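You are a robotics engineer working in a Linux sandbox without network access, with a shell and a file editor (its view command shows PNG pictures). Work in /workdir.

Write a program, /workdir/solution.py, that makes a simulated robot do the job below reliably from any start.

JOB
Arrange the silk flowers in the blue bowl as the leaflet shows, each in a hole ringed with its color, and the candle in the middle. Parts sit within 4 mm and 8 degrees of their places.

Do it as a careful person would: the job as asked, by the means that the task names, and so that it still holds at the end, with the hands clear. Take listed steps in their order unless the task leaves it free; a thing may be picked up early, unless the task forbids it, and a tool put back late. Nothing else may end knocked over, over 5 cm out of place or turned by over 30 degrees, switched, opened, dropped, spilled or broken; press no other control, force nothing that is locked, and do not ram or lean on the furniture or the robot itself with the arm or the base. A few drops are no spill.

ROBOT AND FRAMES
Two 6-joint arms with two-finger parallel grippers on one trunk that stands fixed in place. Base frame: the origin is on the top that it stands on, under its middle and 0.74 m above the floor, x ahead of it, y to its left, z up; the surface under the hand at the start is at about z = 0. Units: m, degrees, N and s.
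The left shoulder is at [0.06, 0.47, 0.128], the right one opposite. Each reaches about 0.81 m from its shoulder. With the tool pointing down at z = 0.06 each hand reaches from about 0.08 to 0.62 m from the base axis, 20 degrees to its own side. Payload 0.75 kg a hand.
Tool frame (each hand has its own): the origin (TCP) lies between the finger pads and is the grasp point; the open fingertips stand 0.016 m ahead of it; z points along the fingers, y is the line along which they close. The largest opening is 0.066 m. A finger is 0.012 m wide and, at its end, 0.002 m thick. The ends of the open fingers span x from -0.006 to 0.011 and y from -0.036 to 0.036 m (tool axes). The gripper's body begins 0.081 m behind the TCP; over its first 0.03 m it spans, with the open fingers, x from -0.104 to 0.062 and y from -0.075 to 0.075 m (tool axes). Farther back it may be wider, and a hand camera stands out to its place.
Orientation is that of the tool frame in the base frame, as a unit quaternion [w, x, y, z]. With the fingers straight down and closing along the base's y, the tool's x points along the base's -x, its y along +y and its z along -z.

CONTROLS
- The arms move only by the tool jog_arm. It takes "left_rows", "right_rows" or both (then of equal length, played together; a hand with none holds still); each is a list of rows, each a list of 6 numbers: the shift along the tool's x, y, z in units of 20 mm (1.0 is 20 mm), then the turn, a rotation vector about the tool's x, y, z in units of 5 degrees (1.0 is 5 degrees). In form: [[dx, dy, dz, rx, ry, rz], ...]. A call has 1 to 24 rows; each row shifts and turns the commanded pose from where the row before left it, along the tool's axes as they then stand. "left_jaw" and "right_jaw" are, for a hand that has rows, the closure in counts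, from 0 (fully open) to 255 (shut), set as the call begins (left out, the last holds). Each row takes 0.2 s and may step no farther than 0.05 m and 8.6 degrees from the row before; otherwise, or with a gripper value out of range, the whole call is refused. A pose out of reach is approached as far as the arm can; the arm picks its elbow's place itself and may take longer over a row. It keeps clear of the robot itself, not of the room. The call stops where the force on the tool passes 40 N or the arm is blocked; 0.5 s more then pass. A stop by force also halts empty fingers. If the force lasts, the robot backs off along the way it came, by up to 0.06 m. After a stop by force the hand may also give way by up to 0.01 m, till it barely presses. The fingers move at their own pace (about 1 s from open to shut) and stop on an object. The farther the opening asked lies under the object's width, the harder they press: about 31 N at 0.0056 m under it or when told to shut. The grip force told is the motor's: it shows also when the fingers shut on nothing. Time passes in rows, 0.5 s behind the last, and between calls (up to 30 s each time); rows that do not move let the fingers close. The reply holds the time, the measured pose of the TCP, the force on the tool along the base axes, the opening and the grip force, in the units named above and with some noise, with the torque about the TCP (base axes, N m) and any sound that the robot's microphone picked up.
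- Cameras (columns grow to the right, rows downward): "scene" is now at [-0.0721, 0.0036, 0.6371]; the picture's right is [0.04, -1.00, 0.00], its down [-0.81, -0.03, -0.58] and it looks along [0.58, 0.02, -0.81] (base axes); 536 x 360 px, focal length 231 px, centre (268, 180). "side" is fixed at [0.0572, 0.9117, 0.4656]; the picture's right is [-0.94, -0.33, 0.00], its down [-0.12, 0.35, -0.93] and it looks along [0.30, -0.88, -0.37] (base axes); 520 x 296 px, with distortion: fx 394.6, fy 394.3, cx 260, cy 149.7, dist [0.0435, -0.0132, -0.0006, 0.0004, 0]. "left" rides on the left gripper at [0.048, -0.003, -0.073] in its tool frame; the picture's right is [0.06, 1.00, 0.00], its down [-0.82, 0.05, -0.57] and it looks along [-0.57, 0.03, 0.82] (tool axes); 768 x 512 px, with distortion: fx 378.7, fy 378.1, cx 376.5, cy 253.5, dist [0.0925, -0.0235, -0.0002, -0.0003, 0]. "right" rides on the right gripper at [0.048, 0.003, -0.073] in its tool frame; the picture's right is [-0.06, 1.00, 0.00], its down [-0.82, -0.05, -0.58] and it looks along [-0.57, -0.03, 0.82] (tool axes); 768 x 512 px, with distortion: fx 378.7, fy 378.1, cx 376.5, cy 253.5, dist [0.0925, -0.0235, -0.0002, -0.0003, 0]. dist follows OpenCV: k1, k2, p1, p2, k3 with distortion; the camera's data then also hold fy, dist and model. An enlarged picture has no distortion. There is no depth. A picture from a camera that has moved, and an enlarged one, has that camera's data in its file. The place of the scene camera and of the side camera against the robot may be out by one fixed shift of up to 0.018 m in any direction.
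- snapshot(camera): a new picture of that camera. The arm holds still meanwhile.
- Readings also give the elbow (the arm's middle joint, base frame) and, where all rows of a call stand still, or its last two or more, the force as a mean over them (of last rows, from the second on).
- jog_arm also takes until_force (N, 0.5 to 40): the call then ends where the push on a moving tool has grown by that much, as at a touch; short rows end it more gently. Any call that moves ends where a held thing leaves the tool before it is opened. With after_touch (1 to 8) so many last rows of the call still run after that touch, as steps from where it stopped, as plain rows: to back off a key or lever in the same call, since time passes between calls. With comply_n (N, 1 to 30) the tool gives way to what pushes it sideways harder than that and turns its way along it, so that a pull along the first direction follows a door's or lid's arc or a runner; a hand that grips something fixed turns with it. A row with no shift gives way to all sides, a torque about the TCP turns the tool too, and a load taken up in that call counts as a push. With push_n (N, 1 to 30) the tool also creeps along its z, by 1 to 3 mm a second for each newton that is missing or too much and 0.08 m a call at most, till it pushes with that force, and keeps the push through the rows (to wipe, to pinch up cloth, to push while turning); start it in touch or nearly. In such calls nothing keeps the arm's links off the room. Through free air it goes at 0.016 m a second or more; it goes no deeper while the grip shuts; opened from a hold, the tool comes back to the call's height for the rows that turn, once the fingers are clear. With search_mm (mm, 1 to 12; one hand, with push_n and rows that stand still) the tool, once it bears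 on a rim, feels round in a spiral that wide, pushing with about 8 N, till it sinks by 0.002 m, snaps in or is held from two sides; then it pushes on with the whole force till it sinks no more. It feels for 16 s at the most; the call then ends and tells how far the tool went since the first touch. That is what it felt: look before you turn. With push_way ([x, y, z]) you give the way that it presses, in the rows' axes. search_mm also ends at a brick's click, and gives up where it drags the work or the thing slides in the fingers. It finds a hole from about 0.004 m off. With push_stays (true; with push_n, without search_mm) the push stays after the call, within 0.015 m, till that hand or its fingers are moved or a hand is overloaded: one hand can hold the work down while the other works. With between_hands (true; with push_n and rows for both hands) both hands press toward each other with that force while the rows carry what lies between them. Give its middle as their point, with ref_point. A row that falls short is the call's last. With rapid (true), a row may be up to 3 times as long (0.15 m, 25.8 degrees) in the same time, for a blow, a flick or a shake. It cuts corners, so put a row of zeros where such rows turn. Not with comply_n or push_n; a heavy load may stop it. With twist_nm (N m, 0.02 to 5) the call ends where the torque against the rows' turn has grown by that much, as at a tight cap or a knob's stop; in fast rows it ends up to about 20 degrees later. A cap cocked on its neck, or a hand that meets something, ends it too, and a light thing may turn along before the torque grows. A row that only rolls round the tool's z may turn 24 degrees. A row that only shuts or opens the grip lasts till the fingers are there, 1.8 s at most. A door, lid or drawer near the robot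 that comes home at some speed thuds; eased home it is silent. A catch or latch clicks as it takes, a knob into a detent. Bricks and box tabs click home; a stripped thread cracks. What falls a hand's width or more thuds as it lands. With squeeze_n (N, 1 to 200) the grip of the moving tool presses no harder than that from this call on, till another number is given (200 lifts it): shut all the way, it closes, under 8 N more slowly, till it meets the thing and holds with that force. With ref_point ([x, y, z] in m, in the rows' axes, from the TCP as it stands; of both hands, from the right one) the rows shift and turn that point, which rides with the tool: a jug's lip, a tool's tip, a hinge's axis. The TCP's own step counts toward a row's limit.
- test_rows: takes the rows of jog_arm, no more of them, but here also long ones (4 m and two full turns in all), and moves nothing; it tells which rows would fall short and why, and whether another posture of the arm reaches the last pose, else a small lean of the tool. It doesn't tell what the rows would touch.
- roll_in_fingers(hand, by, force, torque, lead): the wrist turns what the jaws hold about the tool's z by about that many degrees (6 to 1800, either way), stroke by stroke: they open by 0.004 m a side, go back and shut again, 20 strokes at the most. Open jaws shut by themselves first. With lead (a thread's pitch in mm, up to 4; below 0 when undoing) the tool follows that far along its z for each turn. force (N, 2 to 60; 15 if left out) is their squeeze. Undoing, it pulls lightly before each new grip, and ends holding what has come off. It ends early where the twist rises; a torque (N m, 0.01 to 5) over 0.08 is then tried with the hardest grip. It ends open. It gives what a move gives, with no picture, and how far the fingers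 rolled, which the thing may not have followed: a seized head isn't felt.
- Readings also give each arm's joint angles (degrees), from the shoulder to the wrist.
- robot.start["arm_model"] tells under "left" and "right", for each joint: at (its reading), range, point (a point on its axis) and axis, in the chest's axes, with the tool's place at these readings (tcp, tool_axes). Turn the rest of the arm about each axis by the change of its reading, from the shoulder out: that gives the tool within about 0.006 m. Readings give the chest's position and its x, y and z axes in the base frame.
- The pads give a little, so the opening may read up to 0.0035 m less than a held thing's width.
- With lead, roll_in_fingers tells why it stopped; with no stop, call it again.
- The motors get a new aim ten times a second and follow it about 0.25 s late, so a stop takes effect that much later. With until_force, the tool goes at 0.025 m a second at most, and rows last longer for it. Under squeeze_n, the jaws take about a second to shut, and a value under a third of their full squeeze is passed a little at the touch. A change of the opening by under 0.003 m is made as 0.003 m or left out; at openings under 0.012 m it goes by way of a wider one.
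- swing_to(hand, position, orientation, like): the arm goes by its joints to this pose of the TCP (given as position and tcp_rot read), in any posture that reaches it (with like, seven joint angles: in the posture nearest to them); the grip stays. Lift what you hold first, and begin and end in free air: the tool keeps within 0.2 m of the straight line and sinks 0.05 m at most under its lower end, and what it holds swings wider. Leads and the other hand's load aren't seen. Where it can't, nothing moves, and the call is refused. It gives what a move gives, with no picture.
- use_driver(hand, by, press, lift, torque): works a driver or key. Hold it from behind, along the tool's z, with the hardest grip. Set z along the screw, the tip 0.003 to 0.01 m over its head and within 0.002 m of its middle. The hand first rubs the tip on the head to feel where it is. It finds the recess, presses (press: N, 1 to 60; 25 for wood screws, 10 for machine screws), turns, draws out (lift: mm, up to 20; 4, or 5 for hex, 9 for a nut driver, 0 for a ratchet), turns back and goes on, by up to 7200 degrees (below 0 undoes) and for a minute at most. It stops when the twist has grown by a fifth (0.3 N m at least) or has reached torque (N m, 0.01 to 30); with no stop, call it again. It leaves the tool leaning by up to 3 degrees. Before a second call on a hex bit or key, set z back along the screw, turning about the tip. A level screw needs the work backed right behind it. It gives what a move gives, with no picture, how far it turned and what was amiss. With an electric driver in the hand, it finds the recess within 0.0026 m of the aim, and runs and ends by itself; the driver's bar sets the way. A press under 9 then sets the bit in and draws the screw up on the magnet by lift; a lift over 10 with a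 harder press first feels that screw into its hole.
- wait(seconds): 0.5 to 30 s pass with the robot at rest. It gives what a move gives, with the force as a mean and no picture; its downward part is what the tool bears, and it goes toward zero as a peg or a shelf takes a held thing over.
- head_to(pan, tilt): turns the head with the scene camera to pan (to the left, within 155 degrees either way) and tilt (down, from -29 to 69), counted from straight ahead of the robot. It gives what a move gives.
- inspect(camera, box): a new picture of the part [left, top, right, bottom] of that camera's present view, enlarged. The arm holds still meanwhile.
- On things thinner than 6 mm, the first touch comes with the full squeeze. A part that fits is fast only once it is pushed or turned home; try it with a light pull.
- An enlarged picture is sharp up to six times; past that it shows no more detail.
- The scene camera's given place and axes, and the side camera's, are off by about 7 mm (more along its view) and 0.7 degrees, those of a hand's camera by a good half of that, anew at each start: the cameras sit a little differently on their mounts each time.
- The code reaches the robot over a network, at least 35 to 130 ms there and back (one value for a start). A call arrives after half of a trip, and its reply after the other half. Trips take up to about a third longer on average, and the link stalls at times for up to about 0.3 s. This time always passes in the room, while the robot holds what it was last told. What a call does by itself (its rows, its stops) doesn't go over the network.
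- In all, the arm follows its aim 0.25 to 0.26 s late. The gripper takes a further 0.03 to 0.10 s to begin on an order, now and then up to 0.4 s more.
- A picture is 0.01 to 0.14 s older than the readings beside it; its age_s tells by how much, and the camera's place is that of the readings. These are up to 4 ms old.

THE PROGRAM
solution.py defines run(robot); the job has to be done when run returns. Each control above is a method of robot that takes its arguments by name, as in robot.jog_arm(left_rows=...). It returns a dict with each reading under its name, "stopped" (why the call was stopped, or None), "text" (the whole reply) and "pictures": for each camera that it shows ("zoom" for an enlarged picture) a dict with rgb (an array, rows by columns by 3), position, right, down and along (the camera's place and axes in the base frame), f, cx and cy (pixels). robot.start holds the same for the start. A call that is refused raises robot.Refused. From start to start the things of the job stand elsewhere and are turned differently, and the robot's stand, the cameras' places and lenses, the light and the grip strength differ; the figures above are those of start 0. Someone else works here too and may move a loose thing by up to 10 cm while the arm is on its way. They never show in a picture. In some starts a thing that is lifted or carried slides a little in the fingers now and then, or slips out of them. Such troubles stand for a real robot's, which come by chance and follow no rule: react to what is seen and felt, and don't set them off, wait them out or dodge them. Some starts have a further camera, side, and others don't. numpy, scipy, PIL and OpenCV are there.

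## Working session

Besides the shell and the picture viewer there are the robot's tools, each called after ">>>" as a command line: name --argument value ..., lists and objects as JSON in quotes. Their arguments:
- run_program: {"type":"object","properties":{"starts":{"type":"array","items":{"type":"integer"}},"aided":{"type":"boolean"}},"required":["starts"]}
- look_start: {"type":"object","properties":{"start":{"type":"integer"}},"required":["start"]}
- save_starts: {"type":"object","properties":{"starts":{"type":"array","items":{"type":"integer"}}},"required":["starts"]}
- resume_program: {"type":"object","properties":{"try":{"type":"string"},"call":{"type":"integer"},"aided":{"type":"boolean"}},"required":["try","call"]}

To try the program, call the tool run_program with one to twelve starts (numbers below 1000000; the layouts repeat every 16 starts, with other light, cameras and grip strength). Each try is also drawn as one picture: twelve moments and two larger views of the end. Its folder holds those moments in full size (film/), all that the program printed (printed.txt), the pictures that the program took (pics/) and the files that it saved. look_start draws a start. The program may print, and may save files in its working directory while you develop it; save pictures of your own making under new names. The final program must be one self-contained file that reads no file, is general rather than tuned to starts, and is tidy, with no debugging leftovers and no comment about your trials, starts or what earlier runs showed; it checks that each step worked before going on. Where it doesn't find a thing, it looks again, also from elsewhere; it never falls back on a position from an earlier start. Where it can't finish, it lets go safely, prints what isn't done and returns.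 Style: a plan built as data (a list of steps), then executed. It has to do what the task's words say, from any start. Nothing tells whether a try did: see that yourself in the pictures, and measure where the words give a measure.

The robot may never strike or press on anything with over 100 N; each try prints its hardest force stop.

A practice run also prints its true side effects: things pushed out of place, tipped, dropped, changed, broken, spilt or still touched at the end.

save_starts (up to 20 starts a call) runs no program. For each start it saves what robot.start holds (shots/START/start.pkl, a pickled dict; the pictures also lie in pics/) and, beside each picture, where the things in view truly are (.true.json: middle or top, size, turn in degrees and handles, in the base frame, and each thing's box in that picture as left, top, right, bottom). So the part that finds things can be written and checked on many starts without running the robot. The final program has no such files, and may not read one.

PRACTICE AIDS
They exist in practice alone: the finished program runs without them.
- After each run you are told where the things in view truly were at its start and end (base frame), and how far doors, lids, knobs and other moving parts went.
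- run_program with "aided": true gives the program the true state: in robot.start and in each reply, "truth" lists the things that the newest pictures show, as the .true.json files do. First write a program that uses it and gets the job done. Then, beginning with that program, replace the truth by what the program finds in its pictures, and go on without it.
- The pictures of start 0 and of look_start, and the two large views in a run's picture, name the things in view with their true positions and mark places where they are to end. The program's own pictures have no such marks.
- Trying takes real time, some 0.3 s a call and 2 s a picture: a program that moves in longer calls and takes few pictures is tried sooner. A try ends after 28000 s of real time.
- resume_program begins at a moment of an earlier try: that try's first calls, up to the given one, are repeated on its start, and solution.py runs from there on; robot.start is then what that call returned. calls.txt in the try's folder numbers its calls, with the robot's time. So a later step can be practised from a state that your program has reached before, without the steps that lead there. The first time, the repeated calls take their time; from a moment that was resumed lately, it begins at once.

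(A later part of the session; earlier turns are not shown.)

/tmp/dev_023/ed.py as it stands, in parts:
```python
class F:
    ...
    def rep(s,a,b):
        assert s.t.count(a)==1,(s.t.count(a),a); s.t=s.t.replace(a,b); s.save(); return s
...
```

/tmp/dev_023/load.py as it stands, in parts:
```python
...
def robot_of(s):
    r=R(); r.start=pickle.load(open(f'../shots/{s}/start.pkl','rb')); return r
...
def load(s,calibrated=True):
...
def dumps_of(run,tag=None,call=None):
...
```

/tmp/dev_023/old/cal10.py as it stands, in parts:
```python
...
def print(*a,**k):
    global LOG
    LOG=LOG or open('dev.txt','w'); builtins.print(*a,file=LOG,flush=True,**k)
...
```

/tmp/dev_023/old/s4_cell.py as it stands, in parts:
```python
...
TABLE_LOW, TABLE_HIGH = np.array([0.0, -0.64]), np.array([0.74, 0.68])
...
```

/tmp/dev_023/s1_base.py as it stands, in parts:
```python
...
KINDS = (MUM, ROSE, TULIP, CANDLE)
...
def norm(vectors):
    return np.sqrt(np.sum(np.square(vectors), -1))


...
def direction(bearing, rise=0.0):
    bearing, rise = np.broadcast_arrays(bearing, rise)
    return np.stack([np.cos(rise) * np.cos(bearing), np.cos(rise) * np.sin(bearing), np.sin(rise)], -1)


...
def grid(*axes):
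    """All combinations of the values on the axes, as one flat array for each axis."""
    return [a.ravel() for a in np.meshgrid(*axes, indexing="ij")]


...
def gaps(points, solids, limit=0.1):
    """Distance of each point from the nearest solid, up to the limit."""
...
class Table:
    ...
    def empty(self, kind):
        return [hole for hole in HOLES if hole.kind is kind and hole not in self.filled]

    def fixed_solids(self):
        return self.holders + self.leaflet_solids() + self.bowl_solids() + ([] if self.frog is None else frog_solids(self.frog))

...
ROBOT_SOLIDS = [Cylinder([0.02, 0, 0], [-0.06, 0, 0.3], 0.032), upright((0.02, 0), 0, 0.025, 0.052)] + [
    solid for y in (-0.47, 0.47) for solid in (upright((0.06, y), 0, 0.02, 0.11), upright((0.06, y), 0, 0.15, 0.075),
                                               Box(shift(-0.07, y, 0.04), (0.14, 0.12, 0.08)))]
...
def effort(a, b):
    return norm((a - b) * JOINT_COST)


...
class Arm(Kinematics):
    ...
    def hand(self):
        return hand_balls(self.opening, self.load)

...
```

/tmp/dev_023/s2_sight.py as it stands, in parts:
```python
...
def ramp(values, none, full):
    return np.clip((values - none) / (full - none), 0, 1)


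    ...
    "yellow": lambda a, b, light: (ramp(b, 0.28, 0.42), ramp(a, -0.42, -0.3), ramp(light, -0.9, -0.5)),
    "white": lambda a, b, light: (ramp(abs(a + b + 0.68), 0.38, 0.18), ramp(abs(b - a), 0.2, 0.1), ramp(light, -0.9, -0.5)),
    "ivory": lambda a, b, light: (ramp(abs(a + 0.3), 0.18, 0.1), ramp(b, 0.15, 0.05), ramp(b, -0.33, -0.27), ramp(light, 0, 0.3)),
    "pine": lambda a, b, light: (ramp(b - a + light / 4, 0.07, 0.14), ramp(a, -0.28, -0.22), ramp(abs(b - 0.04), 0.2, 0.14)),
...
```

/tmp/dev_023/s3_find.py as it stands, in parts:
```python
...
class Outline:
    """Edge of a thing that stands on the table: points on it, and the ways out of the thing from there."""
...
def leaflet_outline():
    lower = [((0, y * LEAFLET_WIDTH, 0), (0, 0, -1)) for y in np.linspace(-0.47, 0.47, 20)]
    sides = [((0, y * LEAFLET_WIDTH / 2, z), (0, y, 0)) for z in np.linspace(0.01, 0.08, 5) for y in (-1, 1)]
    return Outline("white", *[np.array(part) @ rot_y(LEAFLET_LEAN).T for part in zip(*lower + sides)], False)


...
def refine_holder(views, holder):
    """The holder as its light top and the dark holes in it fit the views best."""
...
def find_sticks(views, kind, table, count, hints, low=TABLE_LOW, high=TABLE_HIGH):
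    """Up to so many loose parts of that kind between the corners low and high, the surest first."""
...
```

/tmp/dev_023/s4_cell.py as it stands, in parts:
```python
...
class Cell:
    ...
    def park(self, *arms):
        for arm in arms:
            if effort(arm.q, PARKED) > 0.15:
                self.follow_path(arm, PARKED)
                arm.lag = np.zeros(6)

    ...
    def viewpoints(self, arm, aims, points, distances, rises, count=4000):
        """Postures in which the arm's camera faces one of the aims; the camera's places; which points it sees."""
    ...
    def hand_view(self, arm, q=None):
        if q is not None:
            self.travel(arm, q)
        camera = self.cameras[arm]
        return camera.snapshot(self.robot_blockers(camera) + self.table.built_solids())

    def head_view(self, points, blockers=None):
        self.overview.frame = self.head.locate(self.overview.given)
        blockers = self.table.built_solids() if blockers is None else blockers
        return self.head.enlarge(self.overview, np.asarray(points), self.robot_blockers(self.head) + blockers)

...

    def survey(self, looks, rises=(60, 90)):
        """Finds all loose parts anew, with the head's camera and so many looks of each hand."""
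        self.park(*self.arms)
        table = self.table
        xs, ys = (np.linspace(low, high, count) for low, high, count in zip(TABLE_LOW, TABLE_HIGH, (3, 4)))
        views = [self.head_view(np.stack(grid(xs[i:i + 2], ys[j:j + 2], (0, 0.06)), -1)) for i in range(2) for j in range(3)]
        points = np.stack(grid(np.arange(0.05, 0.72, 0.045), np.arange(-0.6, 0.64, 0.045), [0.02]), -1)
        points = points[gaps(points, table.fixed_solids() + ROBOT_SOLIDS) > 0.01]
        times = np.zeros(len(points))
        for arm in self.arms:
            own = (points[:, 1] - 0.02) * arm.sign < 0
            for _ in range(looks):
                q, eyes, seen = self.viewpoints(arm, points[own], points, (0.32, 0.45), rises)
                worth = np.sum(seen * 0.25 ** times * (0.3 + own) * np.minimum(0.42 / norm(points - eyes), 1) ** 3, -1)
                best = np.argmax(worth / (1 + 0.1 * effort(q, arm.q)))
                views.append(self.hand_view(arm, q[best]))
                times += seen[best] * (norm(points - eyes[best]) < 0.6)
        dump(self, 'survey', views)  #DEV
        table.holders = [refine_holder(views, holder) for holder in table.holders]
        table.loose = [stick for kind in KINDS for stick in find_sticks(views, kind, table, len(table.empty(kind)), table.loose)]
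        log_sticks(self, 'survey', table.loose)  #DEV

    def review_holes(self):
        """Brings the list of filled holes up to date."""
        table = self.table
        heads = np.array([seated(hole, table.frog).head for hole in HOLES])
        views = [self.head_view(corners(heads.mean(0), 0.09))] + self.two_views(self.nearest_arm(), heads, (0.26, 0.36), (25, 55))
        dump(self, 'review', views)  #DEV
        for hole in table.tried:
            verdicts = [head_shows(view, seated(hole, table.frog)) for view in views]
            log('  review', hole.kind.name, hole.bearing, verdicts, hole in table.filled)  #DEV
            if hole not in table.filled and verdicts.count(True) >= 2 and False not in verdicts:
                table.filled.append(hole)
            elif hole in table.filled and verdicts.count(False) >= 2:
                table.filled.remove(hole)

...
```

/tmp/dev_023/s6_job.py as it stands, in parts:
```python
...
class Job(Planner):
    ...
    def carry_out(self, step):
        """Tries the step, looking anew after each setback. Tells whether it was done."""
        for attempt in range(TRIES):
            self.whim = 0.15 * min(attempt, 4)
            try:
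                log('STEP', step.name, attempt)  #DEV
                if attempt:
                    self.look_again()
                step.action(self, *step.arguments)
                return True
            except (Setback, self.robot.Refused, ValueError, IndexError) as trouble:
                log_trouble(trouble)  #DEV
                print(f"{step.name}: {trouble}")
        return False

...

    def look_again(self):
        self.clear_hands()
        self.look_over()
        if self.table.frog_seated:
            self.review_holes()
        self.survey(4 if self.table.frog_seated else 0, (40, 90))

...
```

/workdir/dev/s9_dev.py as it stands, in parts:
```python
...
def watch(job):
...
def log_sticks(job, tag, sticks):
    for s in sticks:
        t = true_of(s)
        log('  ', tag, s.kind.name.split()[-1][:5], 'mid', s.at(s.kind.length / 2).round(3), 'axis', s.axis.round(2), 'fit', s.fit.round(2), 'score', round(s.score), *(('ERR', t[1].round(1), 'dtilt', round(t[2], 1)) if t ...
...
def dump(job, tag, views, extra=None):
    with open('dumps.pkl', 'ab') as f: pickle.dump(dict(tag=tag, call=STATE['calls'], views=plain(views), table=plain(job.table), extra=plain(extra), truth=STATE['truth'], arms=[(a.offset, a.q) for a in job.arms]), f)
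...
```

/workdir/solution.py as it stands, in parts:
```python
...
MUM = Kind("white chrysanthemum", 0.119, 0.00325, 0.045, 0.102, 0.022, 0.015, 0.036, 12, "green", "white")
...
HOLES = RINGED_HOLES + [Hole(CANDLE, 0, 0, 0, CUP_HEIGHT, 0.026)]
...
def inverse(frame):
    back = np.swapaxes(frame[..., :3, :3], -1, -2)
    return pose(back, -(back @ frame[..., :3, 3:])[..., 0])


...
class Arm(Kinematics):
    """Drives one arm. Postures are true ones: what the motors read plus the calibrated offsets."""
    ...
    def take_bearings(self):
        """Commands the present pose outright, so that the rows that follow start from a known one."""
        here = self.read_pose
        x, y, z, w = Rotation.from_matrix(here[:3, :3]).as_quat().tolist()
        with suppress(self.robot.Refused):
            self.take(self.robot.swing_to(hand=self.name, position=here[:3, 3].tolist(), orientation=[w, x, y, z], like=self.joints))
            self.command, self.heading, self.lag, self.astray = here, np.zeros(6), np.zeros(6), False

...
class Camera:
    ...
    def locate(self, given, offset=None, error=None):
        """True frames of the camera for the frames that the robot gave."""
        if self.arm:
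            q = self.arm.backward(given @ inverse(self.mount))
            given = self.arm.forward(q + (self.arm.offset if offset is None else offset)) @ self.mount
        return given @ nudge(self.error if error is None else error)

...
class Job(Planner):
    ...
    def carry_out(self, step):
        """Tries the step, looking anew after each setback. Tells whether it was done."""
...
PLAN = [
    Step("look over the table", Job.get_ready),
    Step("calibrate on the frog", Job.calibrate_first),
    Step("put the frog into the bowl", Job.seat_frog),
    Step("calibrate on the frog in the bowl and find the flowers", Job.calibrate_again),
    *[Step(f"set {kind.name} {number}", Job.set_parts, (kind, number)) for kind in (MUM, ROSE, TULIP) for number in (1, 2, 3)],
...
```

```bash
cd /workdir/dev; sed -n 330,640p s1_base.py; cat build.py; cat ../runs/025_start121/printed.txt | head -20; sed -n '255,275p' ../runs/025_start121/calls.txt | cut -c1-150
```

```text
JOINT_LOW = np.radians([-60, -60, 28, -168, 14, -168])     # inside the real ranges and off the singular postures
JOINT_HIGH = np.radians([150, 66, 170, 168, 120, 168])
JOINT_COST = np.array([1.0, 1.0, 0.8, 0.4, 0.4, 0.3])
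PARKED = np.radians([0, -35, 85, 0, 100, 0])
FULL_OPENING = 0.066
EMPTY = 0.002    # fingers that are shut further than this hold nothing
STILL = [0.0] * 6
FAST, BRISK, CAREFUL, SLOW, CREEP = 0.045, 0.015, 0.01, 0.006, 0.003    # the tool's way in one row
SLACK = np.radians([0.28, 0.62, 0.1, 0.1, 0.1, 0.2])     # friction makes a joint trail its command by at least this
RUN_UP = np.radians([1.2, 1.8, 1.6, 2.0, 1.6, 1.8])
PAD = np.array([0.002, 0.0, 0.003])    # where a held thing's axis should pass, in the tool frame

# Balls that cover a finger (x, y beyond the pad, z, radius) and the rest of the hand (x, y, z, radius).
FINGER_BALLS = np.array([(x, y, z, r) for xs, y, z, r in (
    ((0.000, 0.006), 0.001, 0.014, 0.002), ((-0.002, 0.006), 0.003, 0.007, 0.003),
    ((-0.004, 0.007), 0.0045, 0.0, 0.004), ((-0.007, 0.007), 0.0075, -0.01, 0.006),
    ((-0.009, 0.009), 0.011, -0.022, 0.008), ((-0.012, 0.010), 0.015, -0.036, 0.011),
    ((-0.017, 0.017), 0.016, -0.051, 0.013), ((-0.009, 0.009), 0.016, -0.068, 0.013)) for x in xs])
BRACKET_BALLS = np.array([(-0.088, -0.008, -0.116, 0.023), (-0.088, 0.008, -0.116, 0.023), (-0.055, 0, -0.125, 0.024)])
BODY_BALLS = np.array([(x, y, -0.089, 0.018) for x in (-0.014, 0.01) for y in np.linspace(-0.065, 0.065, 6)]
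                      + [(0.05, 0, -0.081, 0.015), (-0.01, 0, -0.12, 0.034), (-0.01, 0, -0.16, 0.038)])
ROBOT_SOLIDS = [Cylinder([0.02, 0, 0], [-0.06, 0, 0.3], 0.032), upright((0.02, 0), 0, 0.025, 0.052)] + [
    solid for y in (-0.47, 0.47) for solid in (upright((0.06, y), 0, 0.02, 0.11), upright((0.06, y), 0, 0.15, 0.075),
                                               Box(shift(-0.07, y, 0.04), (0.14, 0.12, 0.08)))]
KEEP_OUT = [Cylinder([-0.06, 0, 0.3], [-0.13, 0, 0.7], 0.07)] + [upright((0.06, y), 0, 0.095, 0.112) for y in (-0.47, 0.47)]
ROOM_LOW, ROOM_HIGH = np.array([-0.2, -0.76]), np.array([0.8, 0.78])


def hand_balls(opening, load=None):
    finger = FINGER_BALLS + [0, opening / 2, 0, 0]
    return np.vstack([BRACKET_BALLS, BODY_BALLS, finger, finger * [1, -1, 1, 1]] + ([] if load is None else [load]))


def finger_solids(tool, opening):
    return [Box(tool @ shift(0.001, side * (opening + thick) / 2, (back + front) / 2), (wide, thick + 0.004, front - back))
            for side in (-1, 1) for back, front, wide, thick in
            ((0.003, 0.019, 0.024, 0.007), (-0.012, 0.003, 0.032, 0.014), (-0.07, -0.012, 0.05, 0.026))]


def hand_solids(tool, opening):
    return finger_solids(tool, opening) + [Box(tool @ shift(x, 0, z), size) for x, z, size in (
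        (-0.002, -0.09, (0.05, 0.165, 0.04)), (-0.008, -0.16, (0.072, 0.072, 0.14)), (-0.07, -0.118, (0.08, 0.062, 0.048)),
        (0.045, -0.09, (0.04, 0.035, 0.05)))]


class Kinematics:
    def __init__(self, name):
        self.name = name
        self.sign = -1.0 if name == "left" else 1.0
        self.shoulder = np.array([0.06, -0.47 * self.sign, 0.128])

    def chain(self, q):
        """Tool pose, elbow and wrist."""
        waist = rot_z(self.sign * q[..., 0])
        elbow = self.shoulder + (waist @ rot_y(q[..., 1] + UPPER_BEND))[..., 2] * UPPER_ARM
        forearm = waist @ rot_y(q[..., 1] + q[..., 2])
        wrist = elbow + forearm[..., 2] * FOREARM
        tool = forearm @ rot_z(self.sign * q[..., 3]) @ rot_y(q[..., 4]) @ rot_z(self.sign * q[..., 5])
        return pose(tool, wrist + tool[..., 2] * HAND), elbow, wrist

    def forward(self, q):
        return self.chain(q)[0]

    def backward(self, tool):
        """Joint angles with the elbow up and the wrist bent down. Out of reach, the elbow comes out straight."""
        wrist = tool[..., :3, 3] - tool[..., :3, 2] * HAND - self.shoulder
        waist = np.arctan2(wrist[..., 1], wrist[..., 0])
        bend = np.arccos(np.clip((norm(wrist) ** 2 - UPPER_ARM ** 2 - FOREARM ** 2) / (2 * UPPER_ARM * FOREARM), -1, 1))
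        upper = (np.arctan2(norm(wrist[..., :2]), wrist[..., 2])
                 - np.arctan2(FOREARM * np.sin(bend), UPPER_ARM + FOREARM * np.cos(bend)))
        rest = np.swapaxes(rot_z(waist) @ rot_y(upper + bend), -1, -2) @ tool[..., :3, :3]
        return np.stack([self.sign * waist, upper - UPPER_BEND, bend + UPPER_BEND,
                         self.sign * np.arctan2(rest[..., 1, 2], rest[..., 0, 2]),
                         np.arccos(np.clip(rest[..., 2, 2], -1, 1)),
                         self.sign * np.arctan2(rest[..., 2, 1], -rest[..., 2, 0])], -1)

    def balls(self, q, hand):
        """Middles and radii of the balls that cover the hand and the arm."""
        tool, elbow, wrist = self.chain(q)
        links = [elbow + (wrist - elbow) * t for t in np.linspace(0, 1, 7)] + [(elbow * 3 + self.shoulder) / 4]
        return (np.concatenate([apply(tool, hand[:, :3]), np.stack(links, -2)], -2),
                np.r_[hand[:, 3], 0.055, np.full(6, 0.038), 0.05])

    def solids(self, q, opening):
        tool, elbow, wrist = self.chain(q)
        return [Cylinder(self.shoulder, elbow, 0.06), Cylinder(elbow, wrist, 0.045), *hand_solids(tool, opening)]

    def clearance(self, q, hand, solids, tip_weight=1):
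        """Least gap between the arm in these postures and the solids, the room and the arm itself.

        The gap between the fingertips and the table counts tip_weight times.
        """
        middles, radii = self.balls(q, hand)
        gap = np.minimum(gaps(middles, solids), np.minimum(ROOM_HIGH - middles[..., :2], middles[..., :2] - ROOM_LOW).min(-1))
        gap = np.minimum(gap - radii, (middles[..., 2] - radii) * np.where(radii < 0.007, tip_weight, 1))
        wrist, elbow = middles[..., -2:-1, :], middles[..., -8:-7, :]
        bracket = middles[..., :len(BRACKET_BALLS), :]
        forearm = segment_distance(bracket, elbow, wrist) - BRACKET_BALLS[:, 3] - 0.01
        upper_arm = segment_distance(middles[..., :len(hand), :], self.shoulder, elbow) - hand[:, 3] - 0.045
        return np.minimum(gap.min(-1), np.minimum(forearm.min(-1), upper_arm.min(-1)))


def segment_distance(points, a, b):
    along = np.clip(np.sum((points - a) * (b - a), -1) / np.sum((b - a) ** 2, -1), 0, 1)
    return norm(points - a - along[..., None] * (b - a))


def joint_room(q):
    """How far, in degrees, a posture is from its nearest joint limit."""
    return np.degrees(np.minimum(q - JOINT_LOW, JOINT_HIGH - q).min(-1))


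def stroke_room(q):
    """The same for strokes (postures along the last but one axis); none if a joint would wrap round on the way."""
    return np.where(np.abs(np.diff(q, axis=-2)).max((-1, -2)) < 0.8, joint_room(q).min(-1), -1.0)


def effort(a, b):
    return norm((a - b) * JOINT_COST)


def find_path(arm, start, goal, hand, solids, margin):
    """Postures from start to goal between which straight joint moves keep the margin, or None."""
    ends = np.array([start, goal])
    room = np.minimum(arm.clearance(ends, hand, solids) - 0.002, margin)

    def free(a, b):
        q = np.linspace(a, b, int(effort(a, b) / 0.025) + 2)
        needed = np.minimum(margin, np.minimum(room[0] + 0.04 * effort(q, start), room[1] + 0.04 * effort(q, goal)))
        return np.all(arm.clearance(q, hand, solids) >= needed)

    if free(start, goal):
        return [goal]
    tools = arm.forward(ends)
    ways_out = [step for d in (0.05, 0.1, 0.17) for step in (shift(z=d) @ tools, tools @ shift(z=-d))]
    for count in (25, 60):
        aside = [shift(*RNG.normal((0, 0, 0.07), 0.05)) @ tools for _ in range(count // 3)]
        between = start + (goal - start) * RNG.uniform(0, 1, (count, 1))
        between += RNG.normal([0, -0.3, -0.1, 0, 0, 0], [0.2, 0.25, 0.3, 0.3, 0.3, 0.3], (count, 6))
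        nodes = np.vstack([*arm.backward(np.array(ways_out + aside)), ends - [0, 0.4, 0, 0, 0, 0], between, PARKED])
        nodes = np.clip(nodes, JOINT_LOW, JOINT_HIGH)
        nodes = np.vstack([ends, nodes[arm.clearance(nodes, hand, solids) > margin]])
        cost = effort(nodes[:, None], nodes) + 0.15
        checked = set()
        for _ in range(8 * count):
            before = dijkstra(cost, indices=1, return_predecessors=True)[1]
            if before[0] < 0:
                break
            path = [0]
            while path[-1] != 1:
                path.append(before[path[-1]])
            for edge in zip(path, path[1:]):
                if edge not in checked and not free(*nodes[list(edge)]):
                    cost[edge] = cost[edge[::-1]] = 0
                    break
                checked.add(edge)
            else:
                return list(nodes[path[1:]])
    return None


class Arm(Kinematics):
    """Drives one arm. Postures are true ones: what the motors read plus the calibrated offsets."""

    def __init__(self, robot, name):
        super().__init__(name)
        self.robot = robot
        self.offset = np.zeros(6)    # true minus read joint angles
        self.heading = np.zeros(6)   # which way each joint went last
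        self.lag = np.zeros(6)       # how far the joints trail beyond their slack, from sag and friction
        self.jaw = None
        self.load = None             # balls that cover what the hand holds
        self.astray = True           # the pose that the robot aims at is only roughly known
        self.take(robot.start)
        self.command = self.read_pose

    def take(self, reply):
        w, x, y, z = reply[self.name + "_tcp_rot"]
        self.read_pose = pose(Rotation.from_quat([x, y, z, w]).as_matrix(), reply[self.name + "_position"])
        self.joints = list(reply[self.name + "_joint angles"])
        self.opening = reply[self.name + "_gripper_width"]
        self.force = np.array(reply[self.name + "_force"])

    @property
    def q(self):
        return self.backward(self.read_pose) + self.offset

    @property
    def tool(self):
        return self.forward(self.q)

    def hand(self):
        return hand_balls(self.opening, self.load)

    def take_bearings(self):
        """Commands the present pose outright, so that the rows that follow start from a known one."""
        here = self.read_pose
        x, y, z, w = Rotation.from_matrix(here[:3, :3]).as_quat().tolist()
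        with suppress(self.robot.Refused):
            self.take(self.robot.swing_to(hand=self.name, position=here[:3, 3].tolist(), orientation=[w, x, y, z], like=self.joints))
            self.command, self.heading, self.lag, self.astray = here, np.zeros(6), np.zeros(6), False
            log('   bearings', self.name, ((self.read_pose - here)[:3, 3] * 1000).round(1))  #DEV

    def row_to(self, target):
        step = inverse(self.command) @ target
        self.command = target
        return np.r_[step[:3, 3] / 0.02, Rotation.from_matrix(step[:3, :3]).as_rotvec(degrees=True) / 5].tolist()

    def send(self, rows, **options):
        """Plays the rows; tells why they were stopped, if they were."""
        for first in range(0, len(rows), 24):
            reply = self.robot.jog_arm(**{self.name + "_rows": rows[first:first + 24]}, **options)
            self.take(reply)
            self.astray |= "out of reach" in reply["text"]
            if reply["stopped"]:
                self.command, self.heading, self.lag, self.jaw = self.read_pose, np.zeros(6), np.zeros(6), None
                return reply["stopped"]
        return None

    def rows_through(self, postures, step, rests=0):
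        """Rows for straight joint moves through the postures, in which the tool goes at most one step.

        Where a joint turns back, a row of its own first takes up the slack.
        """
        rows, last = [], self.backward(self.command)
        for q in postures:
            q = q - self.offset + self.lag
            way = q + SLACK * self.heading - last
            heading = np.where(np.abs(way) > SLACK, np.sign(way), self.heading)
            if np.any(heading[:2] != self.heading[:2]) and step < FAST:
                last = last + SLACK * (heading - self.heading)
                rows.append(self.row_to(self.forward(last)))
            self.heading, q = heading, q + SLACK * heading
            tools = self.forward(np.linspace(last, q, 13))
            moves = inverse(tools[:-1]) @ tools[1:]
            turn = np.degrees(Rotation.from_matrix(moves[:, :3, :3]).magnitude().max())
            count = int(12 * max(norm(moves[:, :3, 3]).max() / step, turn / min(8.0, step * 300))) + 1
            rows += [self.row_to(tool) for tool in self.forward(np.linspace(last, q, count + 1)[1:])] + [STILL] * rests
            last = q
        return rows

    def play(self, rows):
        stopped = self.send(rows + [STILL])
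        if stopped:
            raise Setback(f"the {self.name} arm was stopped on its way ({stopped})")

    def move(self, postures, step, rests=0):
        self.play(self.rows_through(postures, step, rests))

    def learn(self, wanted, gain=1.0):
        """Adds what the arm fell short of the wanted posture to all further commands."""
        self.lag = np.clip(self.lag + gain * (wanted - self.q), -0.09, 0.09)

    def approach(self, start, goal, onward, solids):
        """Goes from start to goal in ever shorter moves, each of which makes up for what the last fell short.

        Where there is room, every joint takes a run-up longer than its friction's dead band, the way that it has to go onward.
        """
        longest = goal - np.sign(onward - goal) * np.maximum(np.abs(goal - start), RUN_UP)
        run_ups = np.linspace(longest, start, 5)
        room = self.clearance(run_ups, self.hand(), solids)
        run_up, borne = run_ups[np.argmax(room >= min(room[-1], 0.006))], self.force[2]
        for gains in ((1.0, 0.7, 0.5), (0.6, 0.5, 0.4), (0.6, 0.5, 0.4)):
            rows = self.rows_through([run_up], BRISK, rests=1)
            for left, gain in zip((0.3, 0.14, 0.0), gains):
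                wanted = goal + left * (run_up - goal)
                self.play(rows + self.rows_through([wanted], SLOW))
                if self.force[2] - borne > 12:
                    raise Setback(f"something is in the way of the {self.name} hand")
                self.learn(wanted, gain)
                rows = []
                log('   approach', ((self.tool - self.forward(wanted))[:3, 3] * 1000).round(1), np.degrees(self.q - wanted).round(2), 'lag', np.degrees(self.lag).round(2), 'way', np.degrees(goal - run_up).round(1), self.force[2] - borne)  #DEV
            if norm((self.tool - self.forward(goal))[:3, 3]) < 0.0035:
                return
        raise Setback(f"the {self.name} hand does not get to where it should")

    def advance(self, tool, way, distances, firmness):
        """Shifts the tool from that pose down along the way, by each distance in turn, and steers against drift.

        It has met something where it hardly gets on, and the millimetres that it trails by and the newtons
        that bear it up add up to the firmness. Tells how far it got, and whether it met something.
        """
        def reached():
            return (self.tool - tool)[:3, 3] @ way

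        borne = self.force[2]
        for distance in distances:
            before, wanted = reached(), self.backward(shift(*way * distance) @ tool)
            self.move([wanted], CREEP)
            log('   advance', round(distance * 1000), (((self.tool - tool)[:3, 3] - way * distance) @ frame_along(way, way)[:3, :3] * 1000).round(1), self.force, np.degrees(self.q - wanted).round(1), round(self.force[2] - borne, 1))  #DEV
            trail, push = distance - reached(), self.force[2] - borne
            if (trail > reached() - before or push > 10) and 1000 * trail + push > firmness:
                return reached(), True
            self.learn(wanted, 0.5 if push < 3 else 0.0)
        return reached(), False

    def grip(self, opening):
        """Moves the fingers; tells why they were stopped, if they were."""
        jaw = int(np.clip(round(255 * (1 - opening / FULL_OPENING)), 0, 255))
        if jaw == self.jaw:
            return None
        self.jaw = jaw
        return self.send([STILL] * 6, **{self.name + "_jaw": jaw})
import sys
parts=['s1_base.py','s2_sight.py','s3_find.py','s4_cell.py','s5_plan.py','s6_job.py']
src=''.join(open('/workdir/dev/'+p).read() for p in parts)
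if 'final' in sys.argv: src=''.join(l for l in src.splitlines(True) if '#DEV' not in l)
else: src+=open('/workdir/dev/s9_dev.py').read()
compile(src,'solution.py','exec'); open('/workdir/solution.py','w').write(src); print(len(src.splitlines()),'lines')
set white chrysanthemum 3: something keeps the fingers from the white chrysanthemum
set white chrysanthemum 3: no loose white chrysanthemum is in sight
set white chrysanthemum 3: no loose white chrysanthemum is in sight
set white chrysanthemum 3: no loose white chrysanthemum is in sight
set white chrysanthemum 3: no loose white chrysanthemum is in sight
set white chrysanthemum 3: no loose white chrysanthemum is in sight
set white chrysanthemum 3: no loose white chrysanthemum is in sight
set white chrysanthemum 3: no loose white chrysanthemum is in sight
set white chrysanthemum 3: no loose white chrysanthemum is in sight
set white chrysanthemum 3: no loose white chrysanthemum is in sight
Not done: set white chrysanthemum 3; set red rose 1; set red rose 2; set red rose 3; set yellow tulip 1; set yellow tulip 2; set yellow tulip 3; set the candle; check the centerpiece and take the hands away
255 473.5 s jog_arm
256 474.5 s jog_arm
257 476.9 s jog_arm
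258 477.9 s jog_arm
259 478.9 s jog_arm
260 480.7 s jog_arm
261 482.1 s jog_arm
262 483.5 s jog_arm
263 485.5 s jog_arm
264 490.8 s jog_arm
265 491.6 s jog_arm
266 493.4 s jog_arm
267 494.5 s head_to
268 494.6 s snapshot
269 494.7 s inspect
270 495.6 s inspect
271 498.5 s jog_arm
272 498.6 s snapshot
273 502.9 s jog_arm
274 503.0 s snapshot
275 508.8 s jog_arm
```

```bash
cd /workdir/dev; cp -r /workdir/dev /tmp/dev_025; cat > /tmp/e.py <<'EOF'
from ed import F
f=F('s2_sight.py')
f.rep('''    "white": lambda a, b, light: (ramp(abs(a + b + 0.68), 0.38, 0.18), ramp(abs(b - a), 0.2, 0.1), ramp(light, -0.9, -0.5)),
''','''    "white": lambda a, b, light: (ramp(a + b + 0.2 * np.clip(light, -1, 0), -0.3, -0.5), ramp(a + b, -1.06, -0.86),
                                  ramp(abs(b - a), 0.22, 0.12), ramp(light, -1.6, -1.1)),
    "paper": lambda a, b, light: (ramp(abs(a + b + 0.68), 0.38, 0.18), ramp(abs(b - a), 0.2, 0.1), ramp(light, -0.9, -0.5)),
''')
F('s3_find.py').rep('return Outline("white",','return Outline("paper",')
f=F('s4_cell.py')
s=open('s4_cell.py').read()
a=s.index('    def survey(self'); b=s.index('    def review_holes')
s=s[:a]+'''    def sweep(self, points, looks, distances, rises):
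        """So many views by each hand's camera, chosen to show all the points."""
        views, times = [], np.zeros(len(points))
        for arm in self.arms:
            own = (points[:, 1] - points[:, 1].mean()) * arm.sign < 0
            for _ in range(looks):
                q, eyes, seen = self.viewpoints(arm, points[own], points, distances, rises)
                if len(q):
                    worth = np.sum(seen * 0.25 ** times * (0.3 + own) * np.minimum(0.42 / norm(points - eyes), 1) ** 3, -1)
                    best = np.argmax(worth / (1 + 0.1 * effort(q, arm.q)))
                    views.append(self.hand_view(arm, q[best]))
                    times += seen[best] * (norm(points - eyes[best]) < 0.6)
        return views

    def find_loose(self, views):
        table = self.table
        dump(self, 'survey', views)  #DEV
        table.holders = [refine_holder(views, holder) for holder in table.holders]
        table.loose = [stick for kind in KINDS for stick in find_sticks(views, kind, table, len(table.empty(kind)), table.loose)]
        log_sticks(self, 'survey', table.loose)  #DEV

    def survey(self, looks, rises=(60, 90), under_bowl=False):
        """Finds all loose parts anew, with the head's camera and so many looks of each hand."""
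        self.park(*self.arms)
        table = self.table
        xs, ys = (np.linspace(low, high, count) for low, high, count in zip(TABLE_LOW, TABLE_HIGH, (3, 4)))
        views = [self.head_view(np.stack(grid(xs[i:i + 2], ys[j:j + 2], (0, 0.06)), -1)) for i in range(2) for j in range(3)]
        points = np.stack(grid(np.arange(0.05, 0.72, 0.045), np.arange(-0.6, 0.64, 0.045), [0.02]), -1)
        views += self.sweep(points[gaps(points, table.fixed_solids() + ROBOT_SOLIDS) > 0.01], looks, (0.32, 0.45), rises)
        self.find_loose(views)
        if under_bowl:
            foot = np.r_[table.bowl, 0.02] + direction(np.arange(24) * np.pi / 12) * np.tile([[0.075], [0.1]], (12, 1))
            self.find_loose(views + self.sweep(foot, looks, (0.22, 0.34), (25, 70)))

'''+s[b:]
open('s4_cell.py','w').write(s)
f=F('s6_job.py')
f.rep('self.look_again()\n                step','self.look_again(thorough=attempt > 1)\n                step')
f.rep('''    def look_again(self):
''','''    def look_again(self, thorough):
''')
f.rep('self.survey(4 if self.table.frog_seated else 0, (40, 90))','self.survey(4 if self.table.frog_seated else 0, (40, 90), under_bowl=thorough)')
EOF
cat ed.py; python /tmp/e.py 2>&1 || PYTHONPATH=. python /tmp/e.py; diff -r /tmp/dev_025 . -x __pycache__ | head -150; ls ../shots
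```

```text
class F:
    def __init__(s,p): s.p='/workdir/dev/'+p; s.t=open(s.p).read()
    def rep(s,a,b):
        assert s.t.count(a)==1,(s.t.count(a),a); s.t=s.t.replace(a,b); s.save(); return s
    def between(s,a,b,new):
        i=s.t.index(a); j=s.t.index(b,i) if b else len(s.t); s.t=s.t[:i]+new+s.t[j:]; s.save(); return s
    def save(s): open(s.p,'w').write(s.t)
Traceback (most recent call last):
  File "/tmp/e.py", line 1, in <module>
    from ed import F
ModuleNotFoundError: No module named 'ed'
diff -r -x __pycache__ /tmp/dev_025/s2_sight.py ./s2_sight.py
29c29,31
<     "white": lambda a, b, light: (ramp(abs(a + b + 0.68), 0.38, 0.18), ramp(abs(b - a), 0.2, 0.1), ramp(light, -0.9, -0.5)),
---
>     "white": lambda a, b, light: (ramp(a + b + 0.2 * np.clip(light, -1, 0), -0.3, -0.5), ramp(a + b, -1.06, -0.86),
>                                   ramp(abs(b - a), 0.22, 0.12), ramp(light, -1.6, -1.1)),
>     "paper": lambda a, b, light: (ramp(abs(a + b + 0.68), 0.38, 0.18), ramp(abs(b - a), 0.2, 0.1), ramp(light, -0.9, -0.5)),
diff -r -x __pycache__ /tmp/dev_025/s3_find.py ./s3_find.py
80c80
<     return Outline("white", *[np.array(part) @ rot_y(LEAFLET_LEAN).T for part in zip(*lower + sides)], False)
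---
>     return Outline("paper", *[np.array(part) @ rot_y(LEAFLET_LEAN).T for part in zip(*lower + sides)], False)
diff -r -x __pycache__ /tmp/dev_025/s4_cell.py ./s4_cell.py
205,213c205,207
<     def survey(self, looks, rises=(60, 90)):
<         """Finds all loose parts anew, with the head's camera and so many looks of each hand."""
<         self.park(*self.arms)
<         table = self.table
<         xs, ys = (np.linspace(low, high, count) for low, high, count in zip(TABLE_LOW, TABLE_HIGH, (3, 4)))
<         views = [self.head_view(np.stack(grid(xs[i:i + 2], ys[j:j + 2], (0, 0.06)), -1)) for i in range(2) for j in range(3)]
<         points = np.stack(grid(np.arange(0.05, 0.72, 0.045), np.arange(-0.6, 0.64, 0.045), [0.02]), -1)
<         points = points[gaps(points, table.fixed_solids() + ROBOT_SOLIDS) > 0.01]
<         times = np.zeros(len(points))
---
>     def sweep(self, points, looks, distances, rises):
>         """So many views by each hand's camera, chosen to show all the points."""
>         views, times = [], np.zeros(len(points))
215c209
<             own = (points[:, 1] - 0.02) * arm.sign < 0
---
>             own = (points[:, 1] - points[:, 1].mean()) * arm.sign < 0
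217,221c211,220
<                 q, eyes, seen = self.viewpoints(arm, points[own], points, (0.32, 0.45), rises)
<                 worth = np.sum(seen * 0.25 ** times * (0.3 + own) * np.minimum(0.42 / norm(points - eyes), 1) ** 3, -1)
<                 best = np.argmax(worth / (1 + 0.1 * effort(q, arm.q)))
<                 views.append(self.hand_view(arm, q[best]))
<                 times += seen[best] * (norm(points - eyes[best]) < 0.6)
---
>                 q, eyes, seen = self.viewpoints(arm, points[own], points, distances, rises)
>                 if len(q):
>                     worth = np.sum(seen * 0.25 ** times * (0.3 + own) * np.minimum(0.42 / norm(points - eyes), 1) ** 3, -1)
>                     best = np.argmax(worth / (1 + 0.1 * effort(q, arm.q)))
>                     views.append(self.hand_view(arm, q[best]))
>                     times += seen[best] * (norm(points - eyes[best]) < 0.6)
>         return views
> 
>     def find_loose(self, views):
>         table = self.table
225a225,237
> 
>     def survey(self, looks, rises=(60, 90), under_bowl=False):
>         """Finds all loose parts anew, with the head's camera and so many looks of each hand."""
>         self.park(*self.arms)
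>         table = self.table
>         xs, ys = (np.linspace(low, high, count) for low, high, count in zip(TABLE_LOW, TABLE_HIGH, (3, 4)))
>         views = [self.head_view(np.stack(grid(xs[i:i + 2], ys[j:j + 2], (0, 0.06)), -1)) for i in range(2) for j in range(3)]
>         points = np.stack(grid(np.arange(0.05, 0.72, 0.045), np.arange(-0.6, 0.64, 0.045), [0.02]), -1)
>         views += self.sweep(points[gaps(points, table.fixed_solids() + ROBOT_SOLIDS) > 0.01], looks, (0.32, 0.45), rises)
>         self.find_loose(views)
>         if under_bowl:
>             foot = np.r_[table.bowl, 0.02] + direction(np.arange(24) * np.pi / 12) * np.tile([[0.075], [0.1]], (12, 1))
>             self.find_loose(views + self.sweep(foot, looks, (0.22, 0.34), (25, 70)))
diff -r -x __pycache__ /tmp/dev_025/s6_job.py ./s6_job.py
29c29
<                     self.look_again()
---
>                     self.look_again(thorough=attempt > 1)
93c93
<     def look_again(self):
---
>     def look_again(self, thorough):
98c98
<         self.survey(4 if self.table.frog_seated else 0, (40, 90))
---
>         self.survey(4 if self.table.frog_seated else 0, (40, 90), under_bowl=thorough)
0
1
10
11
12
13
14
15
2
3
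4
5
6
7
8
9
```

>>> save_starts --starts '[121]'

```text
shots/121: start.pkl, pics/000_scene.true.json, pics/000_right.true.json, pics/000_left.true.json, pics/000_side.true.json
```

```bash
cd /workdir/dev; cat > mkresume.py <<'EOF'
# usage: mkresume.py START DUMPRUN CALL STEPNAME  -> solution.py for resume_program
exec(open('/workdir/dev/load.py').read())
import base64,subprocess
start,run,call,step=sys.argv[1:5]
d=next(dumps_of(run,'survey',int(call))); r0=robot_of(start)
f=open(f'../runs/{run}/dumps.pkl','rb')
while True:
    raw=pickle.load(f)
    if raw['tag']=='survey' and raw['call']==int(call): break
arms=[Arm(r0,n) for n in ('left','right')]; S=dict(table=raw['table'],cams={},offsets=[o for o,q in d['arms']])
for a,o in zip(arms,S['offsets']): a.offset=o
for c in [Camera(r0,a.name,a) for a in arms]+[Camera(r0,'scene')]:
    v=[v for v in raw['views'] if v[1]==c.name][0]
    e=inverse(c.locate(v[4]))@v[3]
    S['cams'][c.name]=dict(mount=c.mount,half_field=c.half_field,table_tone=c.table_tone,error=np.r_[e[:3,3],Rotation.from_matrix(e[:3,:3]).as_rotvec()])
subprocess.run(['python','build.py'])
open('../solution.py','a').write(f'''
import base64
S=pickle.loads(base64.b64decode({base64.b64encode(pickle.dumps(S))!r}))
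def real(x):
    if isinstance(x,list): return [real(v) for v in x]
    if isinstance(x,tuple) and x and isinstance(x[0],str):
        if x[0]=='#kind': return KINDS[x[1]]
        if x[0]=='#hole': return HOLES[x[1]]
        o=object.__new__(globals()[x[1]]); o.__dict__.update({{k:real(v) for k,v in x[2].items()}}); return o
    return x
def cam_init(self,robot,name,arm=None): self.robot,self.name,self.arm=robot,name,arm; self.__dict__.update(S['cams'][name])
Camera.__init__=cam_init
def run(robot):
    job=Job(robot); watch(job)
    job.table=real(S['table']); job.table.tried=set(HOLES[:3]); job.table.loose=[s for s in job.table.loose if s.kind is not MUM]
    job.table.filled=[]
    for a,o in zip(job.arms,S['offsets']): a.offset=o; a.take_bearings()
    job.stands=[None]
    job.look_again(False)
    for s in PLAN:
        if s.name=={step!r}: print(job.carry_out(s))
''')
EOF
python mkresume.py 121 026_start121 326 "set white chrysanthemum 3"; grep -n "frog\|bowl" ../runs/026_start121/dev.txt | grep -i "calibrated\|seated" | head; tail -30 ../runs/025_start121/printed.txt | tail -3; ls ../runs/025_start121
```

```text
2216 lines
181:[226|263|436s]    seated white chrysanthemum 0 frog [0.3783 0.0517 0.0764]
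221:[265|305|511s]    seated white chrysanthemum 240 frog [0.3786 0.0505 0.0765]
314:[365|416|706s]    seated white chrysanthemum 120 frog [0.3786 0.0505 0.0765]
357:[407|461|782s]    seated red rose 60 frog [0.3786 0.0505 0.0765]
395:[445|502|846s]    seated red rose 180 frog [0.3786 0.0505 0.0765]
464:[519|580|984s]    seated red rose 300 frog [0.3792 0.051  0.0765]
503:[557|621|1056s]    seated yellow tulip 150 frog [0.3792 0.051  0.0765]
557:[612|682|1160s]    seated yellow tulip 30 frog [0.3792 0.051  0.0765]
642:[701|778|1328s]    seated yellow tulip 270 frog [0.3792 0.051  0.0765]
682:[742|823|1398s]    seated candle 0 frog [0.3792 0.051  0.0765]
set white chrysanthemum 3: no loose white chrysanthemum is in sight
set white chrysanthemum 3: no loose white chrysanthemum is in sight
Not done: set white chrysanthemum 3; set red rose 1; set red rose 2; set red rose 3; set yellow tulip 1; set yellow tulip 2; set yellow tulip 3; set the candle; check the centerpiece and take the hands away
calls.txt
film
film.png
pics
printed.txt
solution.py
```

>>> resume_program --try "025_start121" --call 266

```text
start 121: the program ran to its end; ended at 762 s after 148 calls; force stops 0; side effects: none; picture: runs/028_start121/film.png
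truly, at the start (base frame, m): footed bowl middle [0.375, 0.053, 0.036], turned -91.0 degrees; flower frog middle [0.197, 0.195, 0.027], turned -125.0 degrees; white silk chrysanthemum middle [0.144, -0.254, 0.016], turned -90.0 degrees; red silk rose middle [0.619, -0.313, 0.013], turned 158.0 degrees; white silk chrysanthemum middle [0.505, 0.037, 0.016], turned 95.0 degrees; red silk rose middle [0.193, -0.009, 0.013], turned -77.0 degrees; white silk chrysanthemum middle [0.333, 0.346, 0.016], turned 79.0 degrees; red silk rose middle [0.212, -0.366, 0.013], turned 119.0 degrees; yellow silk tulip middle [0.526, 0.14, 0.011], turned 12.0 degrees; yellow silk tulip middle [0.267, 0.041, 0.011], turned 10.0 degrees; yellow silk tulip middle [0.502, -0.296, 0.011], turned 11.0 degrees; taper candle middle [0.436, 0.445, 0.102], turned -90.0 degrees; stem holder middle [0.31, -0.23, 0.018], turned -90.0 degrees; stem holder middle [0.42, -0.23, 0.018], turned -90.0 degrees; stem holder middle [0.437, 0.377, 0.018], turned -90.0 degrees
truly, at the end (base frame, m): footed bowl middle [0.375, 0.053, 0.036], turned -91.0 degrees; flower frog middle [0.376, 0.053, 0.074], turned -31.0 degrees; white silk chrysanthemum middle [0.428, 0.022, 0.105], turned -1.0 degrees; red silk rose middle [0.619, -0.313, 0.013], turned 158.0 degrees; white silk chrysanthemum middle [0.323, 0.025, 0.105], turned -118.0 degrees; red silk rose middle [0.193, -0.009, 0.013], turned -77.0 degrees; white silk chrysanthemum middle [0.378, 0.113, 0.105], turned 40.0 degrees; red silk rose middle [0.212, -0.366, 0.013], turned 119.0 degrees; yellow silk tulip middle [0.5, 0.13, 0.011], turned 30.0 degrees; yellow silk tulip middle [0.267, 0.041, 0.011], turned 10.0 degrees; yellow silk tulip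 middle [0.502, -0.296, 0.011], turned 11.0 degrees; taper candle middle [0.436, 0.445, 0.102], turned -90.0 degrees; stem holder middle [0.31, -0.23, 0.018], turned -90.0 degrees; stem holder middle [0.42, -0.23, 0.018], turned -90.0 degrees; centerpiece leaflet middle [0.683, 0.022, 0.133], turned -91.0 degrees; stem holder middle [0.437, 0.377, 0.018], turned -90.0 degrees
set white chrysanthemum 3: no hand can get at a white chrysanthemum
True
```

```bash
cd /workdir/dev; grep -v "approach\|advance\|path\|shows" ../runs/028_start121/dev.txt | cut -c1-220
```

```text
[1|1|494s]    bearings left [-0.3 -0.1 -0.9]
[2|2|495s]    bearings right [ 0.  -0.1 -0.4]
[6|6|500s]   bowl [0.3321 0.0334] -0.33296218285193807
[7|8|500s]   track 8 [-0.1746 -0.0878  0.0344] -0.0
[7|8|500s]   leaflet [0.5912 0.0191] 0.9299752651116787 holders [array([ 0.3136, -0.2341]), array([0.4415, 0.3774]), array([ 0.423, -0.231])]
[12|14|509s]   review white chrysanthemum 120 [False, False, False] False
[12|14|509s]   review white chrysanthemum 240 [True, True, True] False
[12|14|509s]   review white chrysanthemum 0 [True, True, True] False
[39|47|560s]    survey chrys mid [0.457 0.088 0.054] axis [ 0.25 -0.59 -0.77] fit [0.63 0.92 0.79] score 30
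[39|47|560s]    survey rose mid [ 0.197 -0.008  0.019] axis [0.96 0.06 0.26] fit [0.94 0.73 1.  ] score 103
[39|47|560s]    survey rose mid [ 0.623 -0.318  0.014] axis [-0.52 -0.84  0.15] fit [0.97 0.88 1.  ] score 98
[39|47|560s]    survey rose mid [ 0.215 -0.371  0.01 ] axis [-0.93 -0.32  0.19] fit [0.83 0.72 1.  ] score 71
[39|47|560s]    survey tulip mid [0.27  0.039 0.011] axis [ 0.33 -0.94  0.09] fit [0.82 0.77 1.  ] score 96
[39|47|560s]    survey tulip mid [0.507 0.127 0.01 ] axis [ 0.5  -0.86  0.1 ] fit [0.8  0.81 0.96] score 86
[39|47|560s]    survey tulip mid [ 0.505 -0.3    0.012] axis [ 0.18 -0.98  0.07] fit [0.96 0.84 0.94] score 66
[39|47|560s]    survey candl mid [0.443 0.445 0.104] axis [-0.   -0.01  1.  ] fit [0.69 0.   0.99] score 33
[39|47|560s] STEP set white chrysanthemum 3 0
[39|47|560s]   plan white chrysanthemum take [-inf] put [4.] both [[-inf]]
[44|52|578s]    close chrys mid [0.478 0.025 0.014] axis [-0.39  0.9   0.22] fit [0.77 0.72 0.71] score 27
[44|52|578s]   plan white chrysanthemum take [-inf] put [4.] both [[-inf]]
[44|52|578s] SETBACK Setback('no hand can get at a white chrysanthemum') 
[44|52|578s] STEP set white chrysanthemum 3 1
[48|57|585s]   track 8 [-0.0055  0.0124  0.0326] 0.0
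[48|57|585s]   leaflet [0.5912 0.0192] 0.9305364168607272 holders [array([ 0.3136, -0.2338]), array([ 0.4228, -0.2315]), array([0.4411, 0.3771])]
[53|63|594s]   review white chrysanthemum 120 [False, False, False] False
[53|63|594s]   review white chrysanthemum 240 [True, True, True] True
[53|63|594s]   review white chrysanthemum 0 [True, True, True] True
[77|93|627s]    survey chrys mid [0.48  0.028 0.016] axis [-0.38  0.9   0.19] fit [0.66 0.84 0.71] score 31
[77|93|627s]    survey rose mid [ 0.621 -0.319  0.016] axis [-0.53 -0.83  0.18] fit [0.89 0.78 0.99] score 101
[77|93|627s]    survey rose mid [ 0.196 -0.009  0.021] axis [0.98 0.05 0.2 ] fit [0.93 0.88 1.  ] score 88
[77|93|627s]    survey rose mid [ 0.213 -0.368  0.014] axis [-0.93 -0.33  0.17] fit [0.87 0.78 1.  ] score 86
[77|93|627s]    survey tulip mid [0.271 0.039 0.011] axis [ 0.34 -0.94  0.08] fit [0.86 0.79 0.99] score 97
[77|93|627s]    survey tulip mid [ 0.501 -0.301  0.015] axis [ 0.13 -0.98  0.13] fit [0.89 0.85 0.99] score 84
[77|93|627s]    survey tulip mid [0.505 0.127 0.013] axis [ 0.49 -0.87  0.1 ] fit [0.97 0.92 0.92] score 76
[77|93|627s]    survey candl mid [0.443 0.446 0.1  ] axis [0.   0.01 1.  ] fit [0.68 0.   0.94] score 28
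[77|93|627s]   plan white chrysanthemum take [-inf] put [4.] both [[-inf]]
[81|97|642s]    close chrys mid [0.478 0.028 0.018] axis [-0.42  0.88  0.24] fit [1.   0.99 0.48] score 43
[81|97|642s]   plan white chrysanthemum take [-inf] put [4.] both [[-inf]]
[81|97|642s]   errand right lean -115 at 0.033 hole None [0.4605 0.065  0.0248]
[92|109|658s]   at grasp [ 1.8  3.3 -3.9] [-3.8 -5.5  5.3]
[93|110|660s]   grip 0.0039 0.0060125
[109|126|694s]   plan white chrysanthemum take [4.1] put [4.] both [[8.1]]
[114|131|704s]    close chrys mid [ 0.176 -0.162  0.014] axis [ 0.75 -0.63  0.2 ] fit [1.   1.   0.99] score 56
[114|131|704s]   plan white chrysanthemum take [4.4] put [4.5] both [[8.9]]
[114|131|704s]   errand right lean 60 at 0.102 hole 120 [ 0.208  -0.1887  0.0228]
[124|141|723s]   at grasp [ 0.7 -0.2 -0.3] [1.5 1.2 0.9]
[125|142|725s]   grip 0.0347 0.036
[130|149|738s]   in hand turned 0.8 grip [-0.6  0.7 -1.6] fit [0.9801 1.     0.    ] axis [-0.8594  0.0039 -0.5113]
[130|149|738s]    held chrys mid [ 0.398 -0.104  0.174] axis [ 0.64 -0.37  0.67] fit [0.98 1.   0.  ] score 33
[131|151|738s]   track 8 [-0.0054  0.015   0.0326] 0.0
[145|165|758s]   pushed 26.2 True [-3.1 -5.5  6.1] 0.0347
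[147|167|762s]    seated white chrysanthemum 120 frog [0.3785 0.0504 0.0765]
```

```bash
cd /workdir/dev; sed -i 's/job.look_again(False)/job.look_again(True); return/' ../solution.py; tail -5 ../solution.py
```

```text
    for a,o in zip(job.arms,S['offsets']): a.offset=o; a.take_bearings()
    job.stands=[None]
    job.look_again(True); return
    for s in PLAN:
        if s.name=='set white chrysanthemum 3': print(job.carry_out(s))
```

>>> resume_program --try "025_start121" --call 266

```text
start 121: the program ran to its end; ended at 603 s after 58 calls; force stops 0; side effects: none; picture: runs/029_start121/film.png
truly, at the start (base frame, m): footed bowl middle [0.375, 0.053, 0.036], turned -91.0 degrees; flower frog middle [0.197, 0.195, 0.027], turned -125.0 degrees; white silk chrysanthemum middle [0.144, -0.254, 0.016], turned -90.0 degrees; red silk rose middle [0.619, -0.313, 0.013], turned 158.0 degrees; white silk chrysanthemum middle [0.505, 0.037, 0.016], turned 95.0 degrees; red silk rose middle [0.193, -0.009, 0.013], turned -77.0 degrees; white silk chrysanthemum middle [0.333, 0.346, 0.016], turned 79.0 degrees; red silk rose middle [0.212, -0.366, 0.013], turned 119.0 degrees; yellow silk tulip middle [0.526, 0.14, 0.011], turned 12.0 degrees; yellow silk tulip middle [0.267, 0.041, 0.011], turned 10.0 degrees; yellow silk tulip middle [0.502, -0.296, 0.011], turned 11.0 degrees; taper candle middle [0.436, 0.445, 0.102], turned -90.0 degrees; stem holder middle [0.31, -0.23, 0.018], turned -90.0 degrees; stem holder middle [0.42, -0.23, 0.018], turned -90.0 degrees; stem holder middle [0.437, 0.377, 0.018], turned -90.0 degrees
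truly, at the end (base frame, m): footed bowl middle [0.375, 0.053, 0.036], turned -91.0 degrees; flower frog middle [0.375, 0.052, 0.074], turned -31.0 degrees; white silk chrysanthemum middle [0.427, 0.022, 0.105], turned 0.0 degrees; red silk rose middle [0.619, -0.313, 0.013], turned 158.0 degrees; white silk chrysanthemum middle [0.475, 0.029, 0.016], turned 23.0 degrees; red silk rose middle [0.193, -0.009, 0.013], turned -77.0 degrees; white silk chrysanthemum middle [0.376, 0.112, 0.105], turned 41.0 degrees; red silk rose middle [0.212, -0.366, 0.013], turned 119.0 degrees; yellow silk tulip middle [0.5, 0.13, 0.011], turned 30.0 degrees; yellow silk tulip middle [0.267, 0.041, 0.011], turned 10.0 degrees; yellow silk tulip middle [0.502, -0.296, 0.011], turned 11.0 degrees; taper candle middle [0.436, 0.445, 0.102], turned -90.0 degrees; stem holder middle [0.42, -0.23, 0.018], turned -90.0 degrees; stem holder middle [0.31, -0.23, 0.018], turned -90.0 degrees; centerpiece leaflet middle [0.683, 0.022, 0.133], turned -91.0 degrees
```

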